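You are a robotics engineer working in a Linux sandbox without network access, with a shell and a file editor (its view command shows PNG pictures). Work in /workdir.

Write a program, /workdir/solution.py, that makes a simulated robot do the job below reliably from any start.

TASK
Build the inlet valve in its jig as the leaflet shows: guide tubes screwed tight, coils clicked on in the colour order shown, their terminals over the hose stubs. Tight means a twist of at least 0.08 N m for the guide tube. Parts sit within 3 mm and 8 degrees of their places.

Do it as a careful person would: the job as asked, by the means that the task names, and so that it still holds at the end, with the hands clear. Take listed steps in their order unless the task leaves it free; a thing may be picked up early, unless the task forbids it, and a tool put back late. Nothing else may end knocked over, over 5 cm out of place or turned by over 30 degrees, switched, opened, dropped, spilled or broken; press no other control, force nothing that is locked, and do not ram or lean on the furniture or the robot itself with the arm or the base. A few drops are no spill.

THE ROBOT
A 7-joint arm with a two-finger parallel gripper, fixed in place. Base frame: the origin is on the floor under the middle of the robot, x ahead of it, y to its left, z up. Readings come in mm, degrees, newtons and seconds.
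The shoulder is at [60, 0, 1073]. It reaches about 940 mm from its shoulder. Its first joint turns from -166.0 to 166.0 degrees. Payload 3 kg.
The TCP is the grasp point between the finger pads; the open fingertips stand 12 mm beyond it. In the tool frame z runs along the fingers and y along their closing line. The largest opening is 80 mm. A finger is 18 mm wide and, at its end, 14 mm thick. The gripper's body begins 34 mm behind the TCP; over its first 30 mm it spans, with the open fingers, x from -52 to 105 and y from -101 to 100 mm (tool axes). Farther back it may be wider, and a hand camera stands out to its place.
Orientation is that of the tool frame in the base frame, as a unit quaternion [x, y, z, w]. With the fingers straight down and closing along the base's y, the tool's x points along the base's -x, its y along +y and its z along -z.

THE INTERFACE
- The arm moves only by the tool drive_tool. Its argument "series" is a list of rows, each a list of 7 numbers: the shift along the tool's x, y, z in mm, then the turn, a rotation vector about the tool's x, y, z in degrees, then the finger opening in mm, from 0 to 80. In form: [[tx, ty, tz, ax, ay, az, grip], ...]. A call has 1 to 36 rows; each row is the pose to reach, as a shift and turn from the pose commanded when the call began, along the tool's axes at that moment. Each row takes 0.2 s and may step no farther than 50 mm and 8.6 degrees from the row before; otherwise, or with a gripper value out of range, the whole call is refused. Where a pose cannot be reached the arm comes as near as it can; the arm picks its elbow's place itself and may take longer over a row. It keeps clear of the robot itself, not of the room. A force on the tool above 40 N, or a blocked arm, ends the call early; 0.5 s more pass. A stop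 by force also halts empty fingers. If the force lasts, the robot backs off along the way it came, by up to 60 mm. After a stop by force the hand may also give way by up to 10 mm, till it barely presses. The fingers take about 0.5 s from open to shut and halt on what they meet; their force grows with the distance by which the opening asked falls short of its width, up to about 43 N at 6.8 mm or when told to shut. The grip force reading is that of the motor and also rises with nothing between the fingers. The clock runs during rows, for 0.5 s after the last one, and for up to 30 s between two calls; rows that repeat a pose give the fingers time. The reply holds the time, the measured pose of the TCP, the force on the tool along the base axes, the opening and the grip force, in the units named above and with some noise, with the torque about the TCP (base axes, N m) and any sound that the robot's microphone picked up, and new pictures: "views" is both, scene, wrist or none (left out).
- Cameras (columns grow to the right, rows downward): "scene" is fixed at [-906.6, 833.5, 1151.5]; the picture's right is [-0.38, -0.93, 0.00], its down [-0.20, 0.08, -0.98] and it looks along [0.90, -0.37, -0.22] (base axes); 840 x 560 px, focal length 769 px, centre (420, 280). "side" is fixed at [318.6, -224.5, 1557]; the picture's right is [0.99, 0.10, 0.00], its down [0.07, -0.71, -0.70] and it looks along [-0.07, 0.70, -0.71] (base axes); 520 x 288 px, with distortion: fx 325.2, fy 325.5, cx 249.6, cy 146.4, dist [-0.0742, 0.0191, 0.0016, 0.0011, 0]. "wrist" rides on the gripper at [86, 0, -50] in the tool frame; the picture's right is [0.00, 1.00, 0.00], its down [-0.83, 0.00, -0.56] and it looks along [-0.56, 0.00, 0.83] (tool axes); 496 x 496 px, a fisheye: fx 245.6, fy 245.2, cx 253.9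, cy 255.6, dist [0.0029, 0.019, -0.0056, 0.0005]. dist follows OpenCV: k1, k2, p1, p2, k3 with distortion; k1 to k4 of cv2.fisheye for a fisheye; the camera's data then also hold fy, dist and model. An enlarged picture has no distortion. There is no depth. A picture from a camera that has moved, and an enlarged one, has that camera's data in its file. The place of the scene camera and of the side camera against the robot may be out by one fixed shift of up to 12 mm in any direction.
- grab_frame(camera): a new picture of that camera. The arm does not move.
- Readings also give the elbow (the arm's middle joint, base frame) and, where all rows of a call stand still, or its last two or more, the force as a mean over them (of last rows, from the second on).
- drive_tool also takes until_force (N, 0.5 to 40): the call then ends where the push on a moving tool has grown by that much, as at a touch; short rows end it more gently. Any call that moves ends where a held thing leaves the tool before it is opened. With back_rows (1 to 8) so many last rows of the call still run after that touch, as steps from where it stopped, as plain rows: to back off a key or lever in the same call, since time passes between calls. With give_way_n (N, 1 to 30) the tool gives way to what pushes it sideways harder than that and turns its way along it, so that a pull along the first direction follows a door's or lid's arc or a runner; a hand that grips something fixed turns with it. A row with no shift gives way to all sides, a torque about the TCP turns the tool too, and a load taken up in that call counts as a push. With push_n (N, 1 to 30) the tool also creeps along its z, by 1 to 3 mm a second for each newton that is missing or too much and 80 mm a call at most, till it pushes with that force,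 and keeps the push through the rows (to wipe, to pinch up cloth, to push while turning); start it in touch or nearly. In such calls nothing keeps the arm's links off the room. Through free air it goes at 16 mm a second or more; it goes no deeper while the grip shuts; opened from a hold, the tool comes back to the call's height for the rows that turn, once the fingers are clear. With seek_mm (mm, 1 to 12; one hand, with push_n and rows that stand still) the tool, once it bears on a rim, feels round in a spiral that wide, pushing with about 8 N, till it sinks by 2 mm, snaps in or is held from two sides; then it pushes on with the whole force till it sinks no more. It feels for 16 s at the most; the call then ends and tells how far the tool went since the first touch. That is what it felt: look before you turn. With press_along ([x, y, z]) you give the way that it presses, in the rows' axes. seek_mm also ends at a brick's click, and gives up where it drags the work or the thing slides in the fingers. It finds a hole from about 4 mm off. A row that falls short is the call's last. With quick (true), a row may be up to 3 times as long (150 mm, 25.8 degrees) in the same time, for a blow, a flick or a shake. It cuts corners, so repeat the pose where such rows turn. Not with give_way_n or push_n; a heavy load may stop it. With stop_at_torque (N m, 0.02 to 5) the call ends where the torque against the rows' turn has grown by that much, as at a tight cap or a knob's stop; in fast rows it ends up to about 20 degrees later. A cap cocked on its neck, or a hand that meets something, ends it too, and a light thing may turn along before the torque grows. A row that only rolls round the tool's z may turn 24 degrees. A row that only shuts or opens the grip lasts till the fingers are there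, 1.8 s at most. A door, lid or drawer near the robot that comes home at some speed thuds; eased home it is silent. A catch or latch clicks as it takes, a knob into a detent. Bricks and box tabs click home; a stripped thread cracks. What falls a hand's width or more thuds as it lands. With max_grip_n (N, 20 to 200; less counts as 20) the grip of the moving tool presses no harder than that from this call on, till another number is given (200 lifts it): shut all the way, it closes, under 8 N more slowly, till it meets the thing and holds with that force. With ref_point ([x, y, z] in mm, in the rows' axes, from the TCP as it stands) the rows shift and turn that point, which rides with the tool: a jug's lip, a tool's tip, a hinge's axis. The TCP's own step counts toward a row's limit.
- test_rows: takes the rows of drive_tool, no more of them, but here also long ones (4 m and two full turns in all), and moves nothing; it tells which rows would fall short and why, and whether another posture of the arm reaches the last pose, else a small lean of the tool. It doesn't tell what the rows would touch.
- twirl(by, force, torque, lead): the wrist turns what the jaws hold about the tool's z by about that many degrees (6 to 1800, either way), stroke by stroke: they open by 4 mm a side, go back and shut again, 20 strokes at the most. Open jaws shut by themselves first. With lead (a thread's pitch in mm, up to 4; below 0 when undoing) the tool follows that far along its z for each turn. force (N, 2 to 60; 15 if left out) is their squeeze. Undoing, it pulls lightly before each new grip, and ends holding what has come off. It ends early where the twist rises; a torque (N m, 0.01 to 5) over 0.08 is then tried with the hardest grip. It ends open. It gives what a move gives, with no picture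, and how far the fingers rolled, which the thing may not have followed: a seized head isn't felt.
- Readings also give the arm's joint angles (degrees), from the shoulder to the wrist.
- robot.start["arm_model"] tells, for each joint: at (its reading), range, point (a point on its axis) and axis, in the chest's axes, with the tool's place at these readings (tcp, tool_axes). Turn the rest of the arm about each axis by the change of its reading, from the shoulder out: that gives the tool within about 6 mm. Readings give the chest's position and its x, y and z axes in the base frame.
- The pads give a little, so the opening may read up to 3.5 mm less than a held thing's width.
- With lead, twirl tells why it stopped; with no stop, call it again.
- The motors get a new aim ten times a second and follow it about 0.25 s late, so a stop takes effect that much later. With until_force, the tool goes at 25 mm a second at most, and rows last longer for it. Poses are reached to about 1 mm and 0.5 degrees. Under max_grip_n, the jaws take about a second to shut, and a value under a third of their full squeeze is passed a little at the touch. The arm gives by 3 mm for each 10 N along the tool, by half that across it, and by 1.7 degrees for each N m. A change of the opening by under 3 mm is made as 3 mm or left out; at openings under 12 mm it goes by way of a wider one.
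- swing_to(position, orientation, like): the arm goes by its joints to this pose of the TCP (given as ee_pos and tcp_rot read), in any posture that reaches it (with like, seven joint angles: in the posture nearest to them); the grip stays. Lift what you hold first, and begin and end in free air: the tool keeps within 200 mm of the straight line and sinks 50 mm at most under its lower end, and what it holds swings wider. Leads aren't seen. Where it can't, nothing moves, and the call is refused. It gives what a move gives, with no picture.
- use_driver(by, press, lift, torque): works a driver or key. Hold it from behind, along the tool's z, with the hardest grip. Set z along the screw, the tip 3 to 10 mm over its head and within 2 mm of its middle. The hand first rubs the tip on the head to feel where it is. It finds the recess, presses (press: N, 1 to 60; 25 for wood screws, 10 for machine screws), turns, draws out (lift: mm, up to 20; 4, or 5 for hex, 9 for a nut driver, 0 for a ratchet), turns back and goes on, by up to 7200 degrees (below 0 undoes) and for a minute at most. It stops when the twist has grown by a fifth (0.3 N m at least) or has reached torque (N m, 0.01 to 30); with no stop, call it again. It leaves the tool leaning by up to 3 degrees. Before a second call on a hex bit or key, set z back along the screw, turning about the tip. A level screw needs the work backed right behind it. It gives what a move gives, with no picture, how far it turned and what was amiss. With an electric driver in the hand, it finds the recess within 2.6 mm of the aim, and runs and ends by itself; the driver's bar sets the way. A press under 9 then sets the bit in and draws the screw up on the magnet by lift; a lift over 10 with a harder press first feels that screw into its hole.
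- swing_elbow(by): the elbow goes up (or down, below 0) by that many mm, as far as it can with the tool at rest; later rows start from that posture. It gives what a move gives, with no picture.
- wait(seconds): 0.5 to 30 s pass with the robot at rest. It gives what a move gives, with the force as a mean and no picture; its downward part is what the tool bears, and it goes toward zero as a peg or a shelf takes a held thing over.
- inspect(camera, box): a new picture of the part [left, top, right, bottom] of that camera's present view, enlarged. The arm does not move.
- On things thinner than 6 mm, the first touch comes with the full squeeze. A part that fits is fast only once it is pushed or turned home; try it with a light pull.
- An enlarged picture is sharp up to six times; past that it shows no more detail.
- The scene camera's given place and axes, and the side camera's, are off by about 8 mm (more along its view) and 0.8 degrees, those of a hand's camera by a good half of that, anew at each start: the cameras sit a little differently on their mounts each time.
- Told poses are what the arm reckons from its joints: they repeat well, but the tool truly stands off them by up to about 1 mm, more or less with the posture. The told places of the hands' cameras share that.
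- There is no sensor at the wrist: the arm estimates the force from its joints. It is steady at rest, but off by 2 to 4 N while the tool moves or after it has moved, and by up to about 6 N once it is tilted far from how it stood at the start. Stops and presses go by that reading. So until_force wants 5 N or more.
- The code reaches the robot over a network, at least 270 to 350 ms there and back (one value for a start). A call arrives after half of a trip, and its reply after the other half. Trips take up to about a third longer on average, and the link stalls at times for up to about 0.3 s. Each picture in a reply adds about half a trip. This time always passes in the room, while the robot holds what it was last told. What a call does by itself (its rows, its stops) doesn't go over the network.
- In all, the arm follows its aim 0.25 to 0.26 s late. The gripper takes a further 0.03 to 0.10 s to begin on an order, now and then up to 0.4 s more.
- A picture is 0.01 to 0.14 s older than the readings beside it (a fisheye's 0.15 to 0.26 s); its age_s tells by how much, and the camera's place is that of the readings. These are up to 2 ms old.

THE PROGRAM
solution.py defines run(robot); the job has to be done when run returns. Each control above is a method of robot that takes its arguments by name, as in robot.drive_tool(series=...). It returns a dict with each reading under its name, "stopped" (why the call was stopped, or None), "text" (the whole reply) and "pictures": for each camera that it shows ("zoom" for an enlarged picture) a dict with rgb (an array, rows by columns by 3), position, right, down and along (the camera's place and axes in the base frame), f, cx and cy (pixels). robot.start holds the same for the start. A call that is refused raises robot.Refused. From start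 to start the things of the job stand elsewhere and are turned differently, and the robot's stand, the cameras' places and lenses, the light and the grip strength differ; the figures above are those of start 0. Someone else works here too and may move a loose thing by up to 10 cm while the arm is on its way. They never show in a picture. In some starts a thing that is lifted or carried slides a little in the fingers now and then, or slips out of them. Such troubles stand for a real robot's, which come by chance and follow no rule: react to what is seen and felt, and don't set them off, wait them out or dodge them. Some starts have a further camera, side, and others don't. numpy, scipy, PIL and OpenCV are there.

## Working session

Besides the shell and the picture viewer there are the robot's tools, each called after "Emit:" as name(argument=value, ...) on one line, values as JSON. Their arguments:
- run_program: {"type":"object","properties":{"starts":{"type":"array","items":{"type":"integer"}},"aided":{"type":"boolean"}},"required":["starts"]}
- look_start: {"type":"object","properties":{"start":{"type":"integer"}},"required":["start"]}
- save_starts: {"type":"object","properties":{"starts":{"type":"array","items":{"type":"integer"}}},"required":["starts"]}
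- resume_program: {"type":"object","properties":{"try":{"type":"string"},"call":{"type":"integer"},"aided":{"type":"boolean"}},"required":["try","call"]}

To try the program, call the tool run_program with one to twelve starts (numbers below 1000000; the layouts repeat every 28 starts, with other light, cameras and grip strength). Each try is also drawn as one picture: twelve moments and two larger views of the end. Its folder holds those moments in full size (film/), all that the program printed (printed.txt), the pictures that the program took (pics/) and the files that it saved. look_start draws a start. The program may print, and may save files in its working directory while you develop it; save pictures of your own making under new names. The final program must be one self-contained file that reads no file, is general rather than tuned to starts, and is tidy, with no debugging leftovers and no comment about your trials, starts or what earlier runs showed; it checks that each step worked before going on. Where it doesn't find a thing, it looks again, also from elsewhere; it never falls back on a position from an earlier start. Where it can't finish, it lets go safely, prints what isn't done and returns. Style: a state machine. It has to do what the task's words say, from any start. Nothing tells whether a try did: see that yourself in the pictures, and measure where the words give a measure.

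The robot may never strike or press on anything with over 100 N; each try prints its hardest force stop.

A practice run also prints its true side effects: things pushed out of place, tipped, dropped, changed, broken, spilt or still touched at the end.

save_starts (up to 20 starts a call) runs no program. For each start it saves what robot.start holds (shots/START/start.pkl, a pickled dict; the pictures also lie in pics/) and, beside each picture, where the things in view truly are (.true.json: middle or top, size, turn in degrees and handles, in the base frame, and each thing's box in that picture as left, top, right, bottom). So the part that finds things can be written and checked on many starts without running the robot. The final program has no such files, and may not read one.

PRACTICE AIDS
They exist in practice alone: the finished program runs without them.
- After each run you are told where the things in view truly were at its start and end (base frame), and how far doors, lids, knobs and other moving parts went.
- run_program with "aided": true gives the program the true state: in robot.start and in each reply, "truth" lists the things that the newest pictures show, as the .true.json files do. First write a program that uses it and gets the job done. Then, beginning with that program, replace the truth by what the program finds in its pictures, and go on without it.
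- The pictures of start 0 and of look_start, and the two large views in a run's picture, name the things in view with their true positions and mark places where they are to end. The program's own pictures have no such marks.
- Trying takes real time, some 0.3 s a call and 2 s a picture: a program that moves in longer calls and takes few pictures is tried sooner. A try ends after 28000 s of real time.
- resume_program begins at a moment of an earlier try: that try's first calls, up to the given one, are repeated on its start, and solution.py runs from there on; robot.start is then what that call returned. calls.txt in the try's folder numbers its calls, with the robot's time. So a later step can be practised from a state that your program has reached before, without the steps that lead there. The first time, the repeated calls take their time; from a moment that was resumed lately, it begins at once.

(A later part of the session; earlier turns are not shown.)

Emit:
run_program(starts=[32,33,34,35,36,37,38,39,40,41,42,43], aided=true)

```text
start 32: the program ran to its end; ended at 161 s after 111 calls; force stops 0; side effects: none; picture: runs/017_start32/film.png
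truly, at the start (base frame, mm): diaphragm middle [224.0, 476.0, 750.0], turned -41.0 degrees; plunger middle [199.0, 516.0, 745.0], turned -38.0 degrees; diaphragm middle [69.0, 692.0, 764.0], turned 65.0 degrees; plunger middle [55.0, 808.0, 768.0], turned -15.0 degrees; diaphragm middle [120.0, 681.0, 764.0], turned -67.0 degrees; plunger middle [348.0, 727.0, 768.0], turned -55.0 degrees; inlet strainer middle [362.0, 662.0, 767.0], turned 46.0 degrees; guide tube middle [401.0, 616.0, 767.0], turned 52.0 degrees; red coil middle [308.0, 507.0, 769.0], turned -140.0 degrees; guide tube middle [431.0, 505.0, 767.0], turned -68.0 degrees; blue coil middle [449.0, 324.0, 769.0], turned 45.0 degrees; guide tube middle [592.0, 483.0, 767.0], turned 123.0 degrees; green coil middle [179.0, 568.0, 769.0], turned 20.0 degrees; inlet valve body middle [312.0, 595.0, 778.0], turned -45.0 degrees; inlet valve board middle [318.0, 601.0, 751.0], turned -45.0 degrees
truly, at the end (base frame, mm): diaphragm middle [224.0, 476.0, 750.0], turned -41.0 degrees; plunger middle [199.0, 516.0, 745.0], turned -38.0 degrees; diaphragm middle [69.0, 692.0, 764.0], turned 65.0 degrees; plunger middle [55.0, 808.0, 768.0], turned -15.0 degrees; diaphragm middle [120.0, 681.0, 764.0], turned -67.0 degrees; inlet strainer middle [362.0, 662.0, 767.0], turned 46.0 degrees; guide tube middle [401.0, 616.0, 767.0], turned 52.0 degrees; red coil middle [308.0, 507.0, 769.0], turned -140.0 degrees; guide tube middle [431.0, 505.0, 767.0], turned -68.0 degrees; blue coil middle [449.0, 324.0, 769.0], turned 45.0 degrees; guide tube middle [592.0, 483.0, 767.0], turned 123.0 degrees; green coil middle [179.0, 568.0, 769.0], turned 20.0 degrees; inlet valve body middle [312.0, 595.0, 778.0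], turned -45.0 degrees; inlet valve board middle [318.0, 601.0, 751.0], turned -45.0 degrees; inlet valve leaflet middle [512.0, 809.0, 873.0], turned -55.0 degrees
truly, parts that move: orange gun brake knob turns from 0 (shut) to 180 (open) degrees: 0 at the start, 0 to 0 on the way, 0 at the end
ok True True [318.39 601.56 753.68] -44.82756768667672 [-1.01  1.79  0.86] [ 0.49 -0.29  0.05] leaf [-27.16 180.74   1.7 ]
shunned []

start 33: the program ran to its end; ended at 176 s after 111 calls; force stops 0; side effects: none; picture: runs/017_start33/film.png
truly, at the start (base frame, mm): diaphragm middle [463.0, 99.0, 764.0], turned 48.0 degrees; plunger middle [440.0, 191.0, 768.0], turned -32.0 degrees; diaphragm middle [604.0, 225.0, 764.0], turned -176.0 degrees; plunger middle [475.0, 359.0, 768.0], turned 8.0 degrees; diaphragm middle [671.0, 230.0, 764.0], turned -19.0 degrees; plunger middle [617.0, 406.0, 768.0], turned -161.0 degrees; inlet strainer middle [511.0, 560.0, 753.0], turned 93.0 degrees; guide tube middle [666.0, 306.0, 767.0], turned -120.0 degrees; red coil middle [586.0, -76.0, 769.0], turned -95.0 degrees; guide tube middle [617.0, -231.0, 753.0], turned 141.0 degrees; blue coil middle [527.0, -175.0, 762.0], turned 173.0 degrees; guide tube middle [633.0, 106.0, 767.0], turned 70.0 degrees; green coil middle [372.0, 93.0, 756.0], turned -96.0 degrees; inlet valve body middle [541.0, 200.0, 778.0], turned -90.0 degrees; inlet valve board middle [550.0, 200.0, 751.0], turned -90.0 degrees
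truly, at the end (base frame, mm): diaphragm middle [463.0, 99.0, 764.0], turned 48.0 degrees; plunger middle [440.0, 191.0, 768.0], turned -32.0 degrees; diaphragm middle [604.0, 225.0, 764.0], turned -176.0 degrees; plunger middle [475.0, 359.0, 768.0], turned 8.0 degrees; diaphragm middle [671.0, 230.0, 764.0], turned -19.0 degrees; plunger middle [617.0, 406.0, 768.0], turned -161.0 degrees; inlet strainer middle [511.0, 560.0, 753.0], turned 93.0 degrees; guide tube middle [666.0, 306.0, 767.0], turned -120.0 degrees; red coil middle [586.0, -76.0, 769.0], turned -95.0 degrees; guide tube middle [617.0, -231.0, 753.0], turned 141.0 degrees; blue coil middle [527.0, -175.0, 762.0], turned 173.0 degrees; guide tube middle [633.0, 106.0, 767.0], turned 70.0 degrees; green coil middle [372.0, 93.0, 756.0], turned -96.0 degrees; inlet valve body middle [541.0, 200.0, 778.0], turned -90.0 degrees; inlet valve board middle [550.0, 200.0, 751.0], turned -90.0 degrees; inlet valve leaflet middle [836.0, 251.0, 873.0], turned -95.0 degrees
truly, parts that move: orange gun brake knob turns from 0 (shut) to 180 (open) degrees: 0 at the start, 0 to 0 on the way, 0 at the end
ok True True [548.8  200.35 752.3 ] -90.06558566104053 [ 4.22  1.11 -2.11] [-0.14 -0.02  0.09] leaf [-58.83 181.72  -0.27]
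shunned []

start 34: the program ran to its end; ended at 167 s after 111 calls; force stops 0; side effects: none; picture: runs/017_start34/film.png
truly, at the start (base frame, mm): diaphragm middle [551.0, 443.0, 764.0], turned -118.0 degrees; plunger middle [477.0, 522.0, 768.0], turned 142.0 degrees; diaphragm middle [490.0, 395.0, 764.0], turned 136.0 degrees; plunger middle [485.0, 557.0, 768.0], turned 91.0 degrees; diaphragm middle [509.0, 628.0, 764.0], turned -40.0 degrees; plunger middle [558.0, 669.0, 754.0], turned 90.0 degrees; inlet strainer middle [546.0, 560.0, 767.0], turned -42.0 degrees; guide tube middle [520.0, 238.0, 767.0], turned 34.0 degrees; red coil middle [670.0, 50.0, 769.0], turned 18.0 degrees; guide tube middle [676.0, 208.0, 767.0], turned 178.0 degrees; blue coil middle [488.0, -29.0, 769.0], turned 1.0 degrees; guide tube middle [510.0, 83.0, 767.0], turned 66.0 degrees; green coil middle [707.0, 127.0, 769.0], turned 126.0 degrees; inlet valve body middle [591.0, 300.0, 778.0], turned -90.0 degrees; inlet valve board middle [600.0, 300.0, 751.0], turned -90.0 degrees
truly, at the end (base frame, mm): diaphragm middle [551.0, 443.0, 764.0], turned -118.0 degrees; plunger middle [477.0, 522.0, 768.0], turned 142.0 degrees; diaphragm middle [490.0, 395.0, 764.0], turned 136.0 degrees; plunger middle [485.0, 557.0, 768.0], turned 91.0 degrees; diaphragm middle [509.0, 628.0, 764.0], turned -40.0 degrees; plunger middle [558.0, 669.0, 754.0], turned 90.0 degrees; inlet strainer middle [546.0, 560.0, 767.0], turned -42.0 degrees; guide tube middle [520.0, 238.0, 767.0], turned 34.0 degrees; red coil middle [670.0, 50.0, 769.0], turned 18.0 degrees; guide tube middle [676.0, 208.0, 767.0], turned 178.0 degrees; blue coil middle [488.0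, -29.0, 769.0], turned 1.0 degrees; guide tube middle [510.0, 83.0, 767.0], turned 66.0 degrees; green coil middle [707.0, 127.0, 769.0], turned 126.0 degrees; inlet valve body middle [591.0, 300.0, 778.0], turned -90.0 degrees; inlet valve board middle [600.0, 300.0, 751.0], turned -90.0 degrees
truly, parts that move: orange gun brake knob turns from 0 (shut) to 180 (open) degrees: 0 at the start, 0 to 0 on the way, 0 at the end; orange gun hub turns from 0 (shut) to 360 (open) degrees: -0 at the start, -0 to -0 on the way, -0 at the end
ok True True [600.24 299.47 752.92] -90.43016399719961 [ 3.97 -0.48 -3.58] [-0.38  0.08  0.15] leaf [ 54.18 203.67  -0.41]
shunned []

start 35: the program ran to its end; ended at 180 s after 111 calls; force stops 0; side effects: none; picture: runs/017_start35/film.png
truly, at the start (base frame, mm): diaphragm middle [86.0, 599.0, 764.0], turned -105.0 degrees; plunger middle [33.0, 747.0, 768.0], turned 59.0 degrees; diaphragm middle [397.0, 560.0, 764.0], turned -48.0 degrees; plunger middle [334.0, 626.0, 768.0], turned 7.0 degrees; diaphragm middle [317.0, 682.0, 764.0], turned 58.0 degrees; plunger middle [128.0, 559.0, 768.0], turned -48.0 degrees; inlet strainer middle [260.0, 676.0, 767.0], turned -107.0 degrees; guide tube middle [271.0, 374.0, 761.0], turned -117.0 degrees; red coil middle [406.0, 347.0, 769.0], turned 91.0 degrees; guide tube middle [609.0, 382.0, 759.0], turned -48.0 degrees; blue coil middle [370.0, 241.0, 756.0], turned -50.0 degrees; guide tube middle [562.0, 478.0, 761.0], turned 52.0 degrees; green coil middle [458.0, 524.0, 769.0], turned 148.0 degrees
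truly, at the end (base frame, mm): diaphragm middle [86.0, 599.0, 764.0], turned -105.0 degrees; plunger middle [33.0, 747.0, 768.0], turned 59.0 degrees; diaphragm middle [397.0, 560.0, 764.0], turned -48.0 degrees; plunger middle [334.0, 626.0, 768.0], turned 7.0 degrees; diaphragm middle [317.0, 682.0, 764.0], turned 58.0 degrees; plunger middle [128.0, 559.0, 768.0], turned -48.0 degrees; inlet strainer middle [260.0, 676.0, 767.0], turned -107.0 degrees; guide tube middle [271.0, 374.0, 761.0], turned -117.0 degrees; red coil middle [406.0, 347.0, 769.0], turned 91.0 degrees; guide tube middle [609.0, 382.0, 759.0], turned -48.0 degrees; blue coil middle [370.0, 241.0, 756.0], turned -50.0 degrees; guide tube middle [562.0, 478.0, 761.0], turned 52.0 degrees; green coil middle [458.0, 524.0, 769.0], turned 148.0 degrees; inlet valve body middle [277.0, 559.0, 778.0], turned -45.0 degrees; inlet valve board middle [283.0, 566.0, 751.0], turned -45.0 degrees; inlet valve leaflet middle [431.0, 825.0, 873.0], turned -39.0 degrees
truly, parts that move: orange gun brake knob turns from 0 (shut) to 180 (open) degrees: 0 at the start, 0 to 0 on the way, 0 at the end
ok True True [282.08 566.52 754.13] -44.84699446049047 [-0.94 -2.45 -1.54] [-0.04  0.22 -0.06] leaf [-68.07 185.36  -2.19]
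shunned []

start 36: the program ran to its end; ended at 173 s after 111 calls; force stops 0; side effects: none; picture: runs/017_start36/film.png
truly, at the start (base frame, mm): diaphragm middle [448.0, 526.0, 750.0], turned -56.0 degrees; plunger middle [516.0, 370.0, 768.0], turned 58.0 degrees; diaphragm middle [581.0, 514.0, 750.0], turned 28.0 degrees; plunger middle [389.0, 390.0, 768.0], turned 77.0 degrees; diaphragm middle [579.0, 301.0, 764.0], turned -89.0 degrees; plunger middle [557.0, 241.0, 768.0], turned 107.0 degrees; inlet strainer middle [323.0, 187.0, 767.0], turned 46.0 degrees; guide tube middle [545.0, -142.0, 767.0], turned 86.0 degrees; red coil middle [341.0, -137.0, 769.0], turned 13.0 degrees; guide tube middle [439.0, -67.0, 767.0], turned -31.0 degrees; blue coil middle [563.0, -196.0, 769.0], turned -102.0 degrees; guide tube middle [553.0, 152.0, 767.0], turned -2.0 degrees; green coil middle [352.0, 45.0, 769.0], turned -39.0 degrees; inlet valve body middle [441.0, 150.0, 778.0], turned -90.0 degrees; inlet valve board middle [450.0, 150.0, 751.0], turned -90.0 degrees
truly, at the end (base frame, mm): diaphragm middle [448.0, 526.0, 750.0], turned -56.0 degrees; plunger middle [516.0, 370.0, 768.0], turned 58.0 degrees; diaphragm middle [581.0, 514.0, 750.0], turned 28.0 degrees; plunger middle [389.0, 390.0, 768.0], turned 77.0 degrees; diaphragm middle [579.0, 301.0, 764.0], turned -89.0 degrees; plunger middle [557.0, 241.0, 768.0], turned 107.0 degrees; inlet strainer middle [323.0, 187.0, 767.0], turned 46.0 degrees; guide tube middle [545.0, -142.0, 767.0], turned 86.0 degrees; red coil middle [341.0, -137.0, 769.0], turned 13.0 degrees; guide tube middle [439.0, -67.0, 767.0], turned -31.0 degrees; blue coil middle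 [563.0, -196.0, 769.0], turned -102.0 degrees; guide tube middle [553.0, 152.0, 767.0], turned -2.0 degrees; green coil middle [352.0, 45.0, 769.0], turned -39.0 degrees; inlet valve body middle [441.0, 150.0, 778.0], turned -90.0 degrees; inlet valve board middle [450.0, 150.0, 751.0], turned -90.0 degrees; inlet valve leaflet middle [722.0, 189.0, 873.0], turned -93.0 degrees
truly, parts that move: orange gun brake knob turns from 0 (shut) to 180 (open) degrees: 0 at the start, 0 to 0 on the way, 0 at the end; orange gun hub turns from 0 (shut) to 360 (open) degrees: -0 at the start, -0 to -0 on the way, -0 at the end; clear tape end turns from 0 (shut) to 140 (open) degrees: 0 at the start, 0 to 0 on the way, 0 at the end
ok True True [450.02 150.16 753.01] -89.1387536898627 [-0.08 -4.94 -8.84] [ 0.32  0.59 -0.95] leaf [-43.08 169.22  -0.77]
shunned []

start 37: the program ran to its end; ended at 172 s after 112 calls; force stops 0; side effects: none; picture: runs/017_start37/film.png
truly, at the start (base frame, mm): diaphragm middle [71.0, 669.0, 764.0], turned 158.0 degrees; plunger middle [186.0, 838.0, 768.0], turned 103.0 degrees; diaphragm middle [260.0, 447.0, 764.0], turned 88.0 degrees; plunger middle [186.0, 781.0, 768.0], turned -177.0 degrees; diaphragm middle [204.0, 486.0, 764.0], turned -34.0 degrees; plunger middle [241.0, 805.0, 754.0], turned 19.0 degrees; inlet strainer middle [136.0, 763.0, 767.0], turned 75.0 degrees; guide tube middle [601.0, 421.0, 767.0], turned 92.0 degrees; red coil middle [480.0, 532.0, 769.0], turned 99.0 degrees; guide tube middle [296.0, 352.0, 758.0], turned -146.0 degrees; blue coil middle [548.0, 330.0, 769.0], turned 126.0 degrees; guide tube middle [472.0, 234.0, 767.0], turned -86.0 degrees; green coil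 middle [441.0, 417.0, 769.0], turned 74.0 degrees; inlet valve body middle [312.0, 524.0, 778.0], turned -45.0 degrees; inlet valve board middle [318.0, 530.0, 751.0], turned -45.0 degrees
truly, at the end (base frame, mm): diaphragm middle [71.0, 669.0, 764.0], turned 158.0 degrees; plunger middle [186.0, 838.0, 768.0], turned 103.0 degrees; diaphragm middle [260.0, 447.0, 764.0], turned 88.0 degrees; plunger middle [186.0, 781.0, 768.0], turned -177.0 degrees; diaphragm middle [204.0, 486.0, 764.0], turned -34.0 degrees; plunger middle [241.0, 805.0, 754.0], turned 19.0 degrees; inlet strainer middle [136.0, 763.0, 767.0], turned 75.0 degrees; guide tube middle [601.0, 421.0, 767.0], turned 92.0 degrees; red coil middle [480.0, 532.0, 769.0], turned 99.0 degrees; guide tube middle [296.0, 352.0, 758.0], turned -146.0 degrees; blue coil middle [548.0, 330.0, 769.0], turned 126.0 degrees; guide tube middle [472.0, 234.0, 767.0], turned -86.0 degrees; green coil middle [441.0, 417.0, 769.0], turned 74.0 degrees; inlet valve leaflet middle [503.0, 766.0, 873.0], turned -37.0 degrees; inlet valve body middle [312.0, 524.0, 778.0], turned -45.0 degrees; inlet valve board middle [318.0, 530.0, 751.0], turned -45.0 degrees
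truly, parts that move: orange gun brake knob turns from 0 (shut) to 180 (open) degrees: 0 at the start, 0 to 0 on the way, 0 at the end
ok True True [318.25 530.56 754.11] -45.07991366641858 [-0.96 -3.5   4.25] [ 0.3   0.15 -0.06] leaf [-22.23 192.25   1.41]
shunned []

start 38: the program ran to its end; ended at 184 s after 111 calls; force stops 0; side effects: none; picture: runs/017_start38/film.png
truly, at the start (base frame, mm): diaphragm middle [780.0, 73.0, 764.0], turned 13.0 degrees; plunger middle [669.0, 28.0, 768.0], turned 73.0 degrees; diaphragm middle [798.0, -154.0, 764.0], turned -102.0 degrees; plunger middle [936.0, -42.0, 754.0], turned 43.0 degrees; diaphragm middle [897.0, -27.0, 764.0], turned 44.0 degrees; plunger middle [719.0, 122.0, 768.0], turned 117.0 degrees; inlet strainer middle [622.0, -11.0, 767.0], turned -61.0 degrees; guide tube middle [437.0, -184.0, 767.0], turned 165.0 degrees; red coil middle [311.0, -289.0, 769.0], turned -131.0 degrees; guide tube middle [329.0, -213.0, 753.0], turned -71.0 degrees; blue coil middle [683.0, -253.0, 769.0], turned -176.0 degrees; guide tube middle [400.0, -347.0, 767.0], turned -175.0 degrees; green coil middle [481.0, -454.0, 769.0], turned -115.0 degrees
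truly, at the end (base frame, mm): diaphragm middle [828.0, 113.0, 764.0], turned 17.0 degrees; plunger middle [669.0, 28.0, 768.0], turned 73.0 degrees; diaphragm middle [798.0, -154.0, 764.0], turned -102.0 degrees; plunger middle [936.0, -42.0, 754.0], turned 43.0 degrees; diaphragm middle [897.0, -27.0, 764.0], turned 44.0 degrees; plunger middle [719.0, 122.0, 768.0], turned 117.0 degrees; inlet strainer middle [622.0, -11.0, 767.0], turned -61.0 degrees; guide tube middle [437.0, -184.0, 767.0], turned 165.0 degrees; red coil middle [311.0, -289.0, 769.0], turned -131.0 degrees; guide tube middle [329.0, -213.0, 753.0], turned -71.0 degrees; blue coil middle [683.0, -253.0, 769.0], turned -176.0 degrees; guide tube middle [400.0, -347.0, 767.0], turned -175.0 degrees; green coil middle [481.0, -454.0, 769.0], turned -115.0 degrees; inlet valve leaflet middle [904.0, -283.0, 873.0], turned -127.0 degrees; inlet valve body middle [630.0, -135.0, 778.0], turned -135.0 degrees; inlet valve board middle [636.0, -141.0, 751.0], turned -135.0 degrees
truly, parts that move: orange gun brake knob turns from 0 (shut) to 180 (open) degrees: 0 at the start, 0 to 0 on the way, 0 at the end; orange gun hub turns from 0 (shut) to 360 (open) degrees: -0 at the start, -0 to -0 on the way, -0 at the end
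ok True True [ 636.18 -141.32  752.75] -135.0059232423741 [ -0.75  -1.62 -10.36] [-0.27 -0.2  -0.17] leaf [-75.64 187.69  -2.06]
shunned []

start 39: the program ran to its end; ended at 170 s after 111 calls; force stops 0; side effects: none; picture: runs/017_start39/film.png
truly, at the start (base frame, mm): diaphragm middle [532.0, 615.0, 764.0], turned -96.0 degrees; plunger middle [376.0, 582.0, 768.0], turned 162.0 degrees; diaphragm middle [542.0, 716.0, 750.0], turned -32.0 degrees; plunger middle [558.0, 662.0, 768.0], turned 169.0 degrees; diaphragm middle [573.0, 481.0, 764.0], turned 75.0 degrees; plunger middle [448.0, 551.0, 768.0], turned 35.0 degrees; inlet strainer middle [388.0, 283.0, 767.0], turned 171.0 degrees; guide tube middle [353.0, 201.0, 758.0], turned 137.0 degrees; red coil middle [577.0, 220.0, 769.0], turned -47.0 degrees; guide tube middle [617.0, 80.0, 767.0], turned -103.0 degrees; blue coil middle [547.0, -39.0, 756.0], turned -16.0 degrees; guide tube middle [642.0, 146.0, 761.0], turned 4.0 degrees; green coil middle [612.0, 411.0, 769.0], turned 140.0 degrees
truly, at the end (base frame, mm): diaphragm middle [532.0, 615.0, 764.0], turned -96.0 degrees; plunger middle [376.0, 582.0, 768.0], turned 162.0 degrees; diaphragm middle [542.0, 716.0, 750.0], turned -32.0 degrees; plunger middle [558.0, 662.0, 768.0], turned 169.0 degrees; diaphragm middle [573.0, 481.0, 764.0], turned 75.0 degrees; plunger middle [448.0, 551.0, 768.0], turned 35.0 degrees; inlet strainer middle [388.0, 283.0, 767.0], turned 171.0 degrees; guide tube middle [353.0, 201.0, 758.0], turned 137.0 degrees; red coil middle [577.0, 220.0, 769.0], turned -47.0 degrees; guide tube middle [617.0, 80.0, 767.0], turned -103.0 degrees; blue coil middle [547.0,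 -39.0, 756.0], turned -16.0 degrees; guide tube middle [642.0, 146.0, 761.0], turned 4.0 degrees; green coil middle [612.0, 411.0, 769.0], turned 140.0 degrees; inlet valve body middle [491.0, 350.0, 778.0], turned -90.0 degrees; inlet valve board middle [500.0, 350.0, 751.0], turned -90.0 degrees; inlet valve leaflet middle [791.0, 423.0, 873.0], turned -89.0 degrees
truly, parts that move: orange gun brake knob turns from 0 (shut) to 180 (open) degrees: 0 at the start, 0 to 0 on the way, 0 at the end; orange gun hub turns from 0 (shut) to 360 (open) degrees: -0 at the start, -0 to -0 on the way, -0 at the end
ok True True [499.54 350.92 753.94] -89.79473339226317 [-3.49 -6.74 -7.51] [-0.61  0.15 -0.69] leaf [-71.26 188.65  -1.41]
shunned []

start 40: the program ran to its end; ended at 176 s after 111 calls; force stops 0; side effects: none; picture: runs/017_start40/film.png
truly, at the start (base frame, mm): diaphragm middle [423.0, 526.0, 764.0], turned -40.0 degrees; plunger middle [380.0, 485.0, 768.0], turned -114.0 degrees; diaphragm middle [481.0, 530.0, 764.0], turned 115.0 degrees; plunger middle [336.0, 366.0, 768.0], turned 55.0 degrees; diaphragm middle [571.0, 227.0, 764.0], turned 164.0 degrees; plunger middle [595.0, 498.0, 745.0], turned -89.0 degrees; inlet strainer middle [323.0, 252.0, 767.0], turned -106.0 degrees; guide tube middle [464.0, 3.0, 767.0], turned -106.0 degrees; red coil middle [333.0, -87.0, 769.0], turned -164.0 degrees; guide tube middle [425.0, -88.0, 767.0], turned -158.0 degrees; blue coil middle [518.0, 202.0, 769.0], turned 30.0 degrees; guide tube middle [548.0, 81.0, 767.0], turned -163.0 degrees; green coil middle [607.0, -108.0, 755.0], turned 117.0 degrees; inlet valve body middle [441.0, 200.0, 778.0], turned -90.0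 degrees
truly, at the end (base frame, mm): diaphragm middle [423.0, 526.0, 764.0], turned -40.0 degrees; plunger middle [380.0, 485.0, 768.0], turned -114.0 degrees; diaphragm middle [481.0, 530.0, 764.0], turned 115.0 degrees; plunger middle [336.0, 366.0, 768.0], turned 55.0 degrees; diaphragm middle [571.0, 227.0, 764.0], turned 164.0 degrees; plunger middle [595.0, 498.0, 745.0], turned -89.0 degrees; inlet strainer middle [323.0, 252.0, 767.0], turned -106.0 degrees; guide tube middle [464.0, 3.0, 767.0], turned -106.0 degrees; red coil middle [333.0, -87.0, 769.0], turned -164.0 degrees; guide tube middle [425.0, -88.0, 767.0], turned -158.0 degrees; blue coil middle [518.0, 202.0, 769.0], turned 30.0 degrees; guide tube middle [548.0, 81.0, 767.0], turned -163.0 degrees; green coil middle [607.0, -108.0, 755.0], turned 117.0 degrees; inlet valve body middle [441.0, 200.0, 778.0], turned -90.0 degrees; inlet valve board middle [450.0, 200.0, 751.0], turned -90.0 degrees; inlet valve leaflet middle [712.0, 165.0, 873.0], turned -91.0 degrees
truly, parts that move: orange gun brake knob turns from 0 (shut) to 180 (open) degrees: 0 at the start, 0 to 0 on the way, 0 at the end; orange gun hub turns from 0 (shut) to 360 (open) degrees: -0 at the start, -0 to -0 on the way, -0 at the end
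ok True True [449.38 199.98 753.02] -89.95611642320212 [ 0.39 -0.01 -2.52] [0.04 0.43 0.05] leaf [ 33.73 161.26  -3.63]
shunned []

start 41: the program ran to its end; ended at 164 s after 111 calls; force stops 0; side effects: none; picture: runs/017_start41/film.png
truly, at the start (base frame, mm): diaphragm middle [197.0, 444.0, 750.0], turned 66.0 degrees; plunger middle [88.0, 564.0, 754.0], turned -136.0 degrees; diaphragm middle [445.0, 531.0, 764.0], turned 115.0 degrees; plunger middle [47.0, 695.0, 768.0], turned 62.0 degrees; diaphragm middle [248.0, 499.0, 764.0], turned -150.0 degrees; plunger middle [70.0, 708.0, 768.0], turned -70.0 degrees; inlet strainer middle [187.0, 706.0, 767.0], turned -178.0 degrees; guide tube middle [295.0, 696.0, 767.0], turned 23.0 degrees; red coil middle [408.0, 293.0, 769.0], turned -39.0 degrees; guide tube middle [320.0, 391.0, 767.0], turned -40.0 degrees; blue coil middle [597.0, 252.0, 756.0], turned 33.0 degrees; guide tube middle [393.0, 621.0, 767.0], turned -38.0 degrees; green coil middle [498.0, 421.0, 769.0], turned -42.0 degrees; inlet valve body middle [312.0, 524.0, 778.0], turned -45.0 degrees; inlet valve board middle [318.0, 530.0, 751.0], turned -45.0 degrees
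truly, at the end (base frame, mm): diaphragm middle [197.0, 444.0, 750.0], turned 66.0 degrees; plunger middle [88.0, 564.0, 754.0], turned -136.0 degrees; diaphragm middle [445.0, 531.0, 764.0], turned 115.0 degrees; plunger middle [47.0, 695.0, 768.0], turned 62.0 degrees; diaphragm middle [248.0, 499.0, 764.0], turned -150.0 degrees; plunger middle [70.0, 708.0, 768.0], turned -70.0 degrees; inlet strainer middle [187.0, 706.0, 767.0], turned -178.0 degrees; guide tube middle [295.0, 696.0, 767.0], turned 23.0 degrees; red coil middle [408.0, 293.0, 769.0], turned -39.0 degrees; guide tube middle [320.0, 391.0, 767.0], turned -40.0 degrees; blue coil middle [597.0, 252.0, 756.0], turned 33.0 degrees; guide tube middle [393.0, 621.0, 767.0], turned -38.0 degrees; green coil middle [498.0, 421.0, 769.0], turned -42.0 degrees; inlet valve body middle [312.0, 524.0, 778.0], turned -45.0 degrees; inlet valve board middle [318.0, 530.0, 751.0], turned -45.0 degrees
truly, parts that move: orange gun brake knob turns from 0 (shut) to 180 (open) degrees: 0 at the start, 0 to 0 on the way, 0 at the end
ok True True [318.76 529.99 754.69] -45.50190236363969 [ 2.08  0.09 -0.34] [ 0.58 -0.49 -0.12] leaf [ 41.24 191.49  -3.74]
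shunned []

start 42: the program ran to its end; ended at 167 s after 111 calls; force stops 0; side effects: none; picture: runs/017_start42/film.png
truly, at the start (base frame, mm): diaphragm middle [584.0, 516.0, 764.0], turned -109.0 degrees; plunger middle [712.0, 429.0, 768.0], turned -14.0 degrees; diaphragm middle [763.0, 105.0, 764.0], turned -9.0 degrees; plunger middle [611.0, 460.0, 768.0], turned 149.0 degrees; diaphragm middle [745.0, 336.0, 764.0], turned 117.0 degrees; plunger middle [580.0, 332.0, 768.0], turned -79.0 degrees; inlet strainer middle [764.0, 516.0, 767.0], turned 35.0 degrees; guide tube middle [837.0, -137.0, 753.0], turned -111.0 degrees; red coil middle [610.0, -94.0, 769.0], turned 82.0 degrees; guide tube middle [596.0, -169.0, 753.0], turned 174.0 degrees; blue coil middle [707.0, 170.0, 769.0], turned 1.0 degrees; guide tube middle [722.0, -134.0, 767.0], turned 155.0 degrees; green coil middle [765.0, 183.0, 769.0], turned -135.0 degrees; inlet valve body middle [641.0, 200.0, 778.0], turned -90.0 degrees; inlet valve board middle [650.0, 200.0, 751.0], turned -90.0 degrees
truly, at the end (base frame, mm): diaphragm middle [584.0, 516.0, 764.0], turned -109.0 degrees; plunger middle [712.0, 429.0, 768.0], turned -14.0 degrees; diaphragm middle [763.0, 105.0, 764.0], turned -9.0 degrees; plunger middle [611.0, 460.0, 768.0], turned 149.0 degrees; diaphragm middle [745.0, 336.0, 764.0], turned 117.0 degrees; plunger middle [580.0, 332.0, 768.0], turned -79.0 degrees; inlet strainer middle [764.0, 516.0, 767.0], turned 35.0 degrees; guide tube middle [837.0, -137.0, 753.0], turned -111.0 degrees; red coil middle [610.0, -94.0, 769.0], turned 82.0 degrees; guide tube middle [596.0, -169.0, 753.0], turned 174.0 degrees; blue coil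 middle [707.0, 170.0, 769.0], turned 1.0 degrees; guide tube middle [722.0, -134.0, 767.0], turned 155.0 degrees; green coil middle [765.0, 183.0, 769.0], turned -135.0 degrees; inlet valve body middle [641.0, 200.0, 778.0], turned -90.0 degrees; inlet valve board middle [650.0, 200.0, 751.0], turned -90.0 degrees; inlet valve leaflet middle [944.0, 185.0, 873.0], turned -95.0 degrees
truly, parts that move: orange gun brake knob turns from 0 (shut) to 180 (open) degrees: 0 at the start, 0 to 0 on the way, 0 at the end; orange gun hub turns from 0 (shut) to 360 (open) degrees: -0 at the start, -0 to -0 on the way, -0 at the end
ok True True [649.65 199.94 753.4 ] -89.85768989058008 [ 1.5   2.32 -7.02] [0.09 0.   0.34] leaf [  5.97 187.48   1.8 ]
shunned []

start 43: the program ran to its end; ended at 176 s after 111 calls; force stops 0; side effects: none; picture: runs/017_start43/film.png
truly, at the start (base frame, mm): diaphragm middle [591.0, 133.0, 764.0], turned -16.0 degrees; plunger middle [449.0, 545.0, 768.0], turned 37.0 degrees; diaphragm middle [382.0, 379.0, 764.0], turned 154.0 degrees; plunger middle [376.0, 549.0, 768.0], turned -173.0 degrees; diaphragm middle [590.0, 394.0, 764.0], turned 152.0 degrees; plunger middle [593.0, 433.0, 768.0], turned -130.0 degrees; inlet strainer middle [393.0, 513.0, 767.0], turned 95.0 degrees; guide tube middle [671.0, -72.0, 753.0], turned 111.0 degrees; red coil middle [531.0, 19.0, 769.0], turned -79.0 degrees; guide tube middle [520.0, -80.0, 767.0], turned 10.0 degrees; blue coil middle [411.0, -57.0, 769.0], turned -113.0 degrees; guide tube middle [608.0, 278.0, 767.0], turned -49.0 degrees; green coil middle [327.0, 261.0, 756.0], turned -69.0 degrees; inlet valve body middle [491.0, 250.0, 778.0],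 turned -90.0 degrees; inlet valve board middle [500.0, 250.0, 751.0], turned -90.0 degrees; inlet valve leaflet middle [788.0, 339.0, 873.0], turned -94.0 degrees
truly, at the end (base frame, mm): diaphragm middle [591.0, 133.0, 764.0], turned -16.0 degrees; plunger middle [449.0, 545.0, 768.0], turned 37.0 degrees; diaphragm middle [382.0, 379.0, 764.0], turned 154.0 degrees; plunger middle [376.0, 549.0, 768.0], turned -173.0 degrees; diaphragm middle [590.0, 394.0, 764.0], turned 152.0 degrees; plunger middle [593.0, 433.0, 768.0], turned -130.0 degrees; inlet strainer middle [393.0, 513.0, 767.0], turned 95.0 degrees; guide tube middle [671.0, -72.0, 753.0], turned 111.0 degrees; red coil middle [531.0, 19.0, 769.0], turned -79.0 degrees; guide tube middle [520.0, -80.0, 767.0], turned 10.0 degrees; blue coil middle [411.0, -57.0, 769.0], turned -113.0 degrees; guide tube middle [608.0, 278.0, 767.0], turned -49.0 degrees; green coil middle [327.0, 261.0, 756.0], turned -69.0 degrees; inlet valve body middle [491.0, 250.0, 778.0], turned -90.0 degrees; inlet valve board middle [500.0, 250.0, 751.0], turned -90.0 degrees
truly, parts that move: orange gun brake knob turns from 0 (shut) to 180 (open) degrees: 0 at the start, 0 to 0 on the way, 0 at the end
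ok True True [500.46 249.71 753.23] -90.05736901788207 [-1.53 -2.27 11.58] [ 0.01 -0.76  0.03] leaf [-95.12 183.99  -0.45]
shunned []
```

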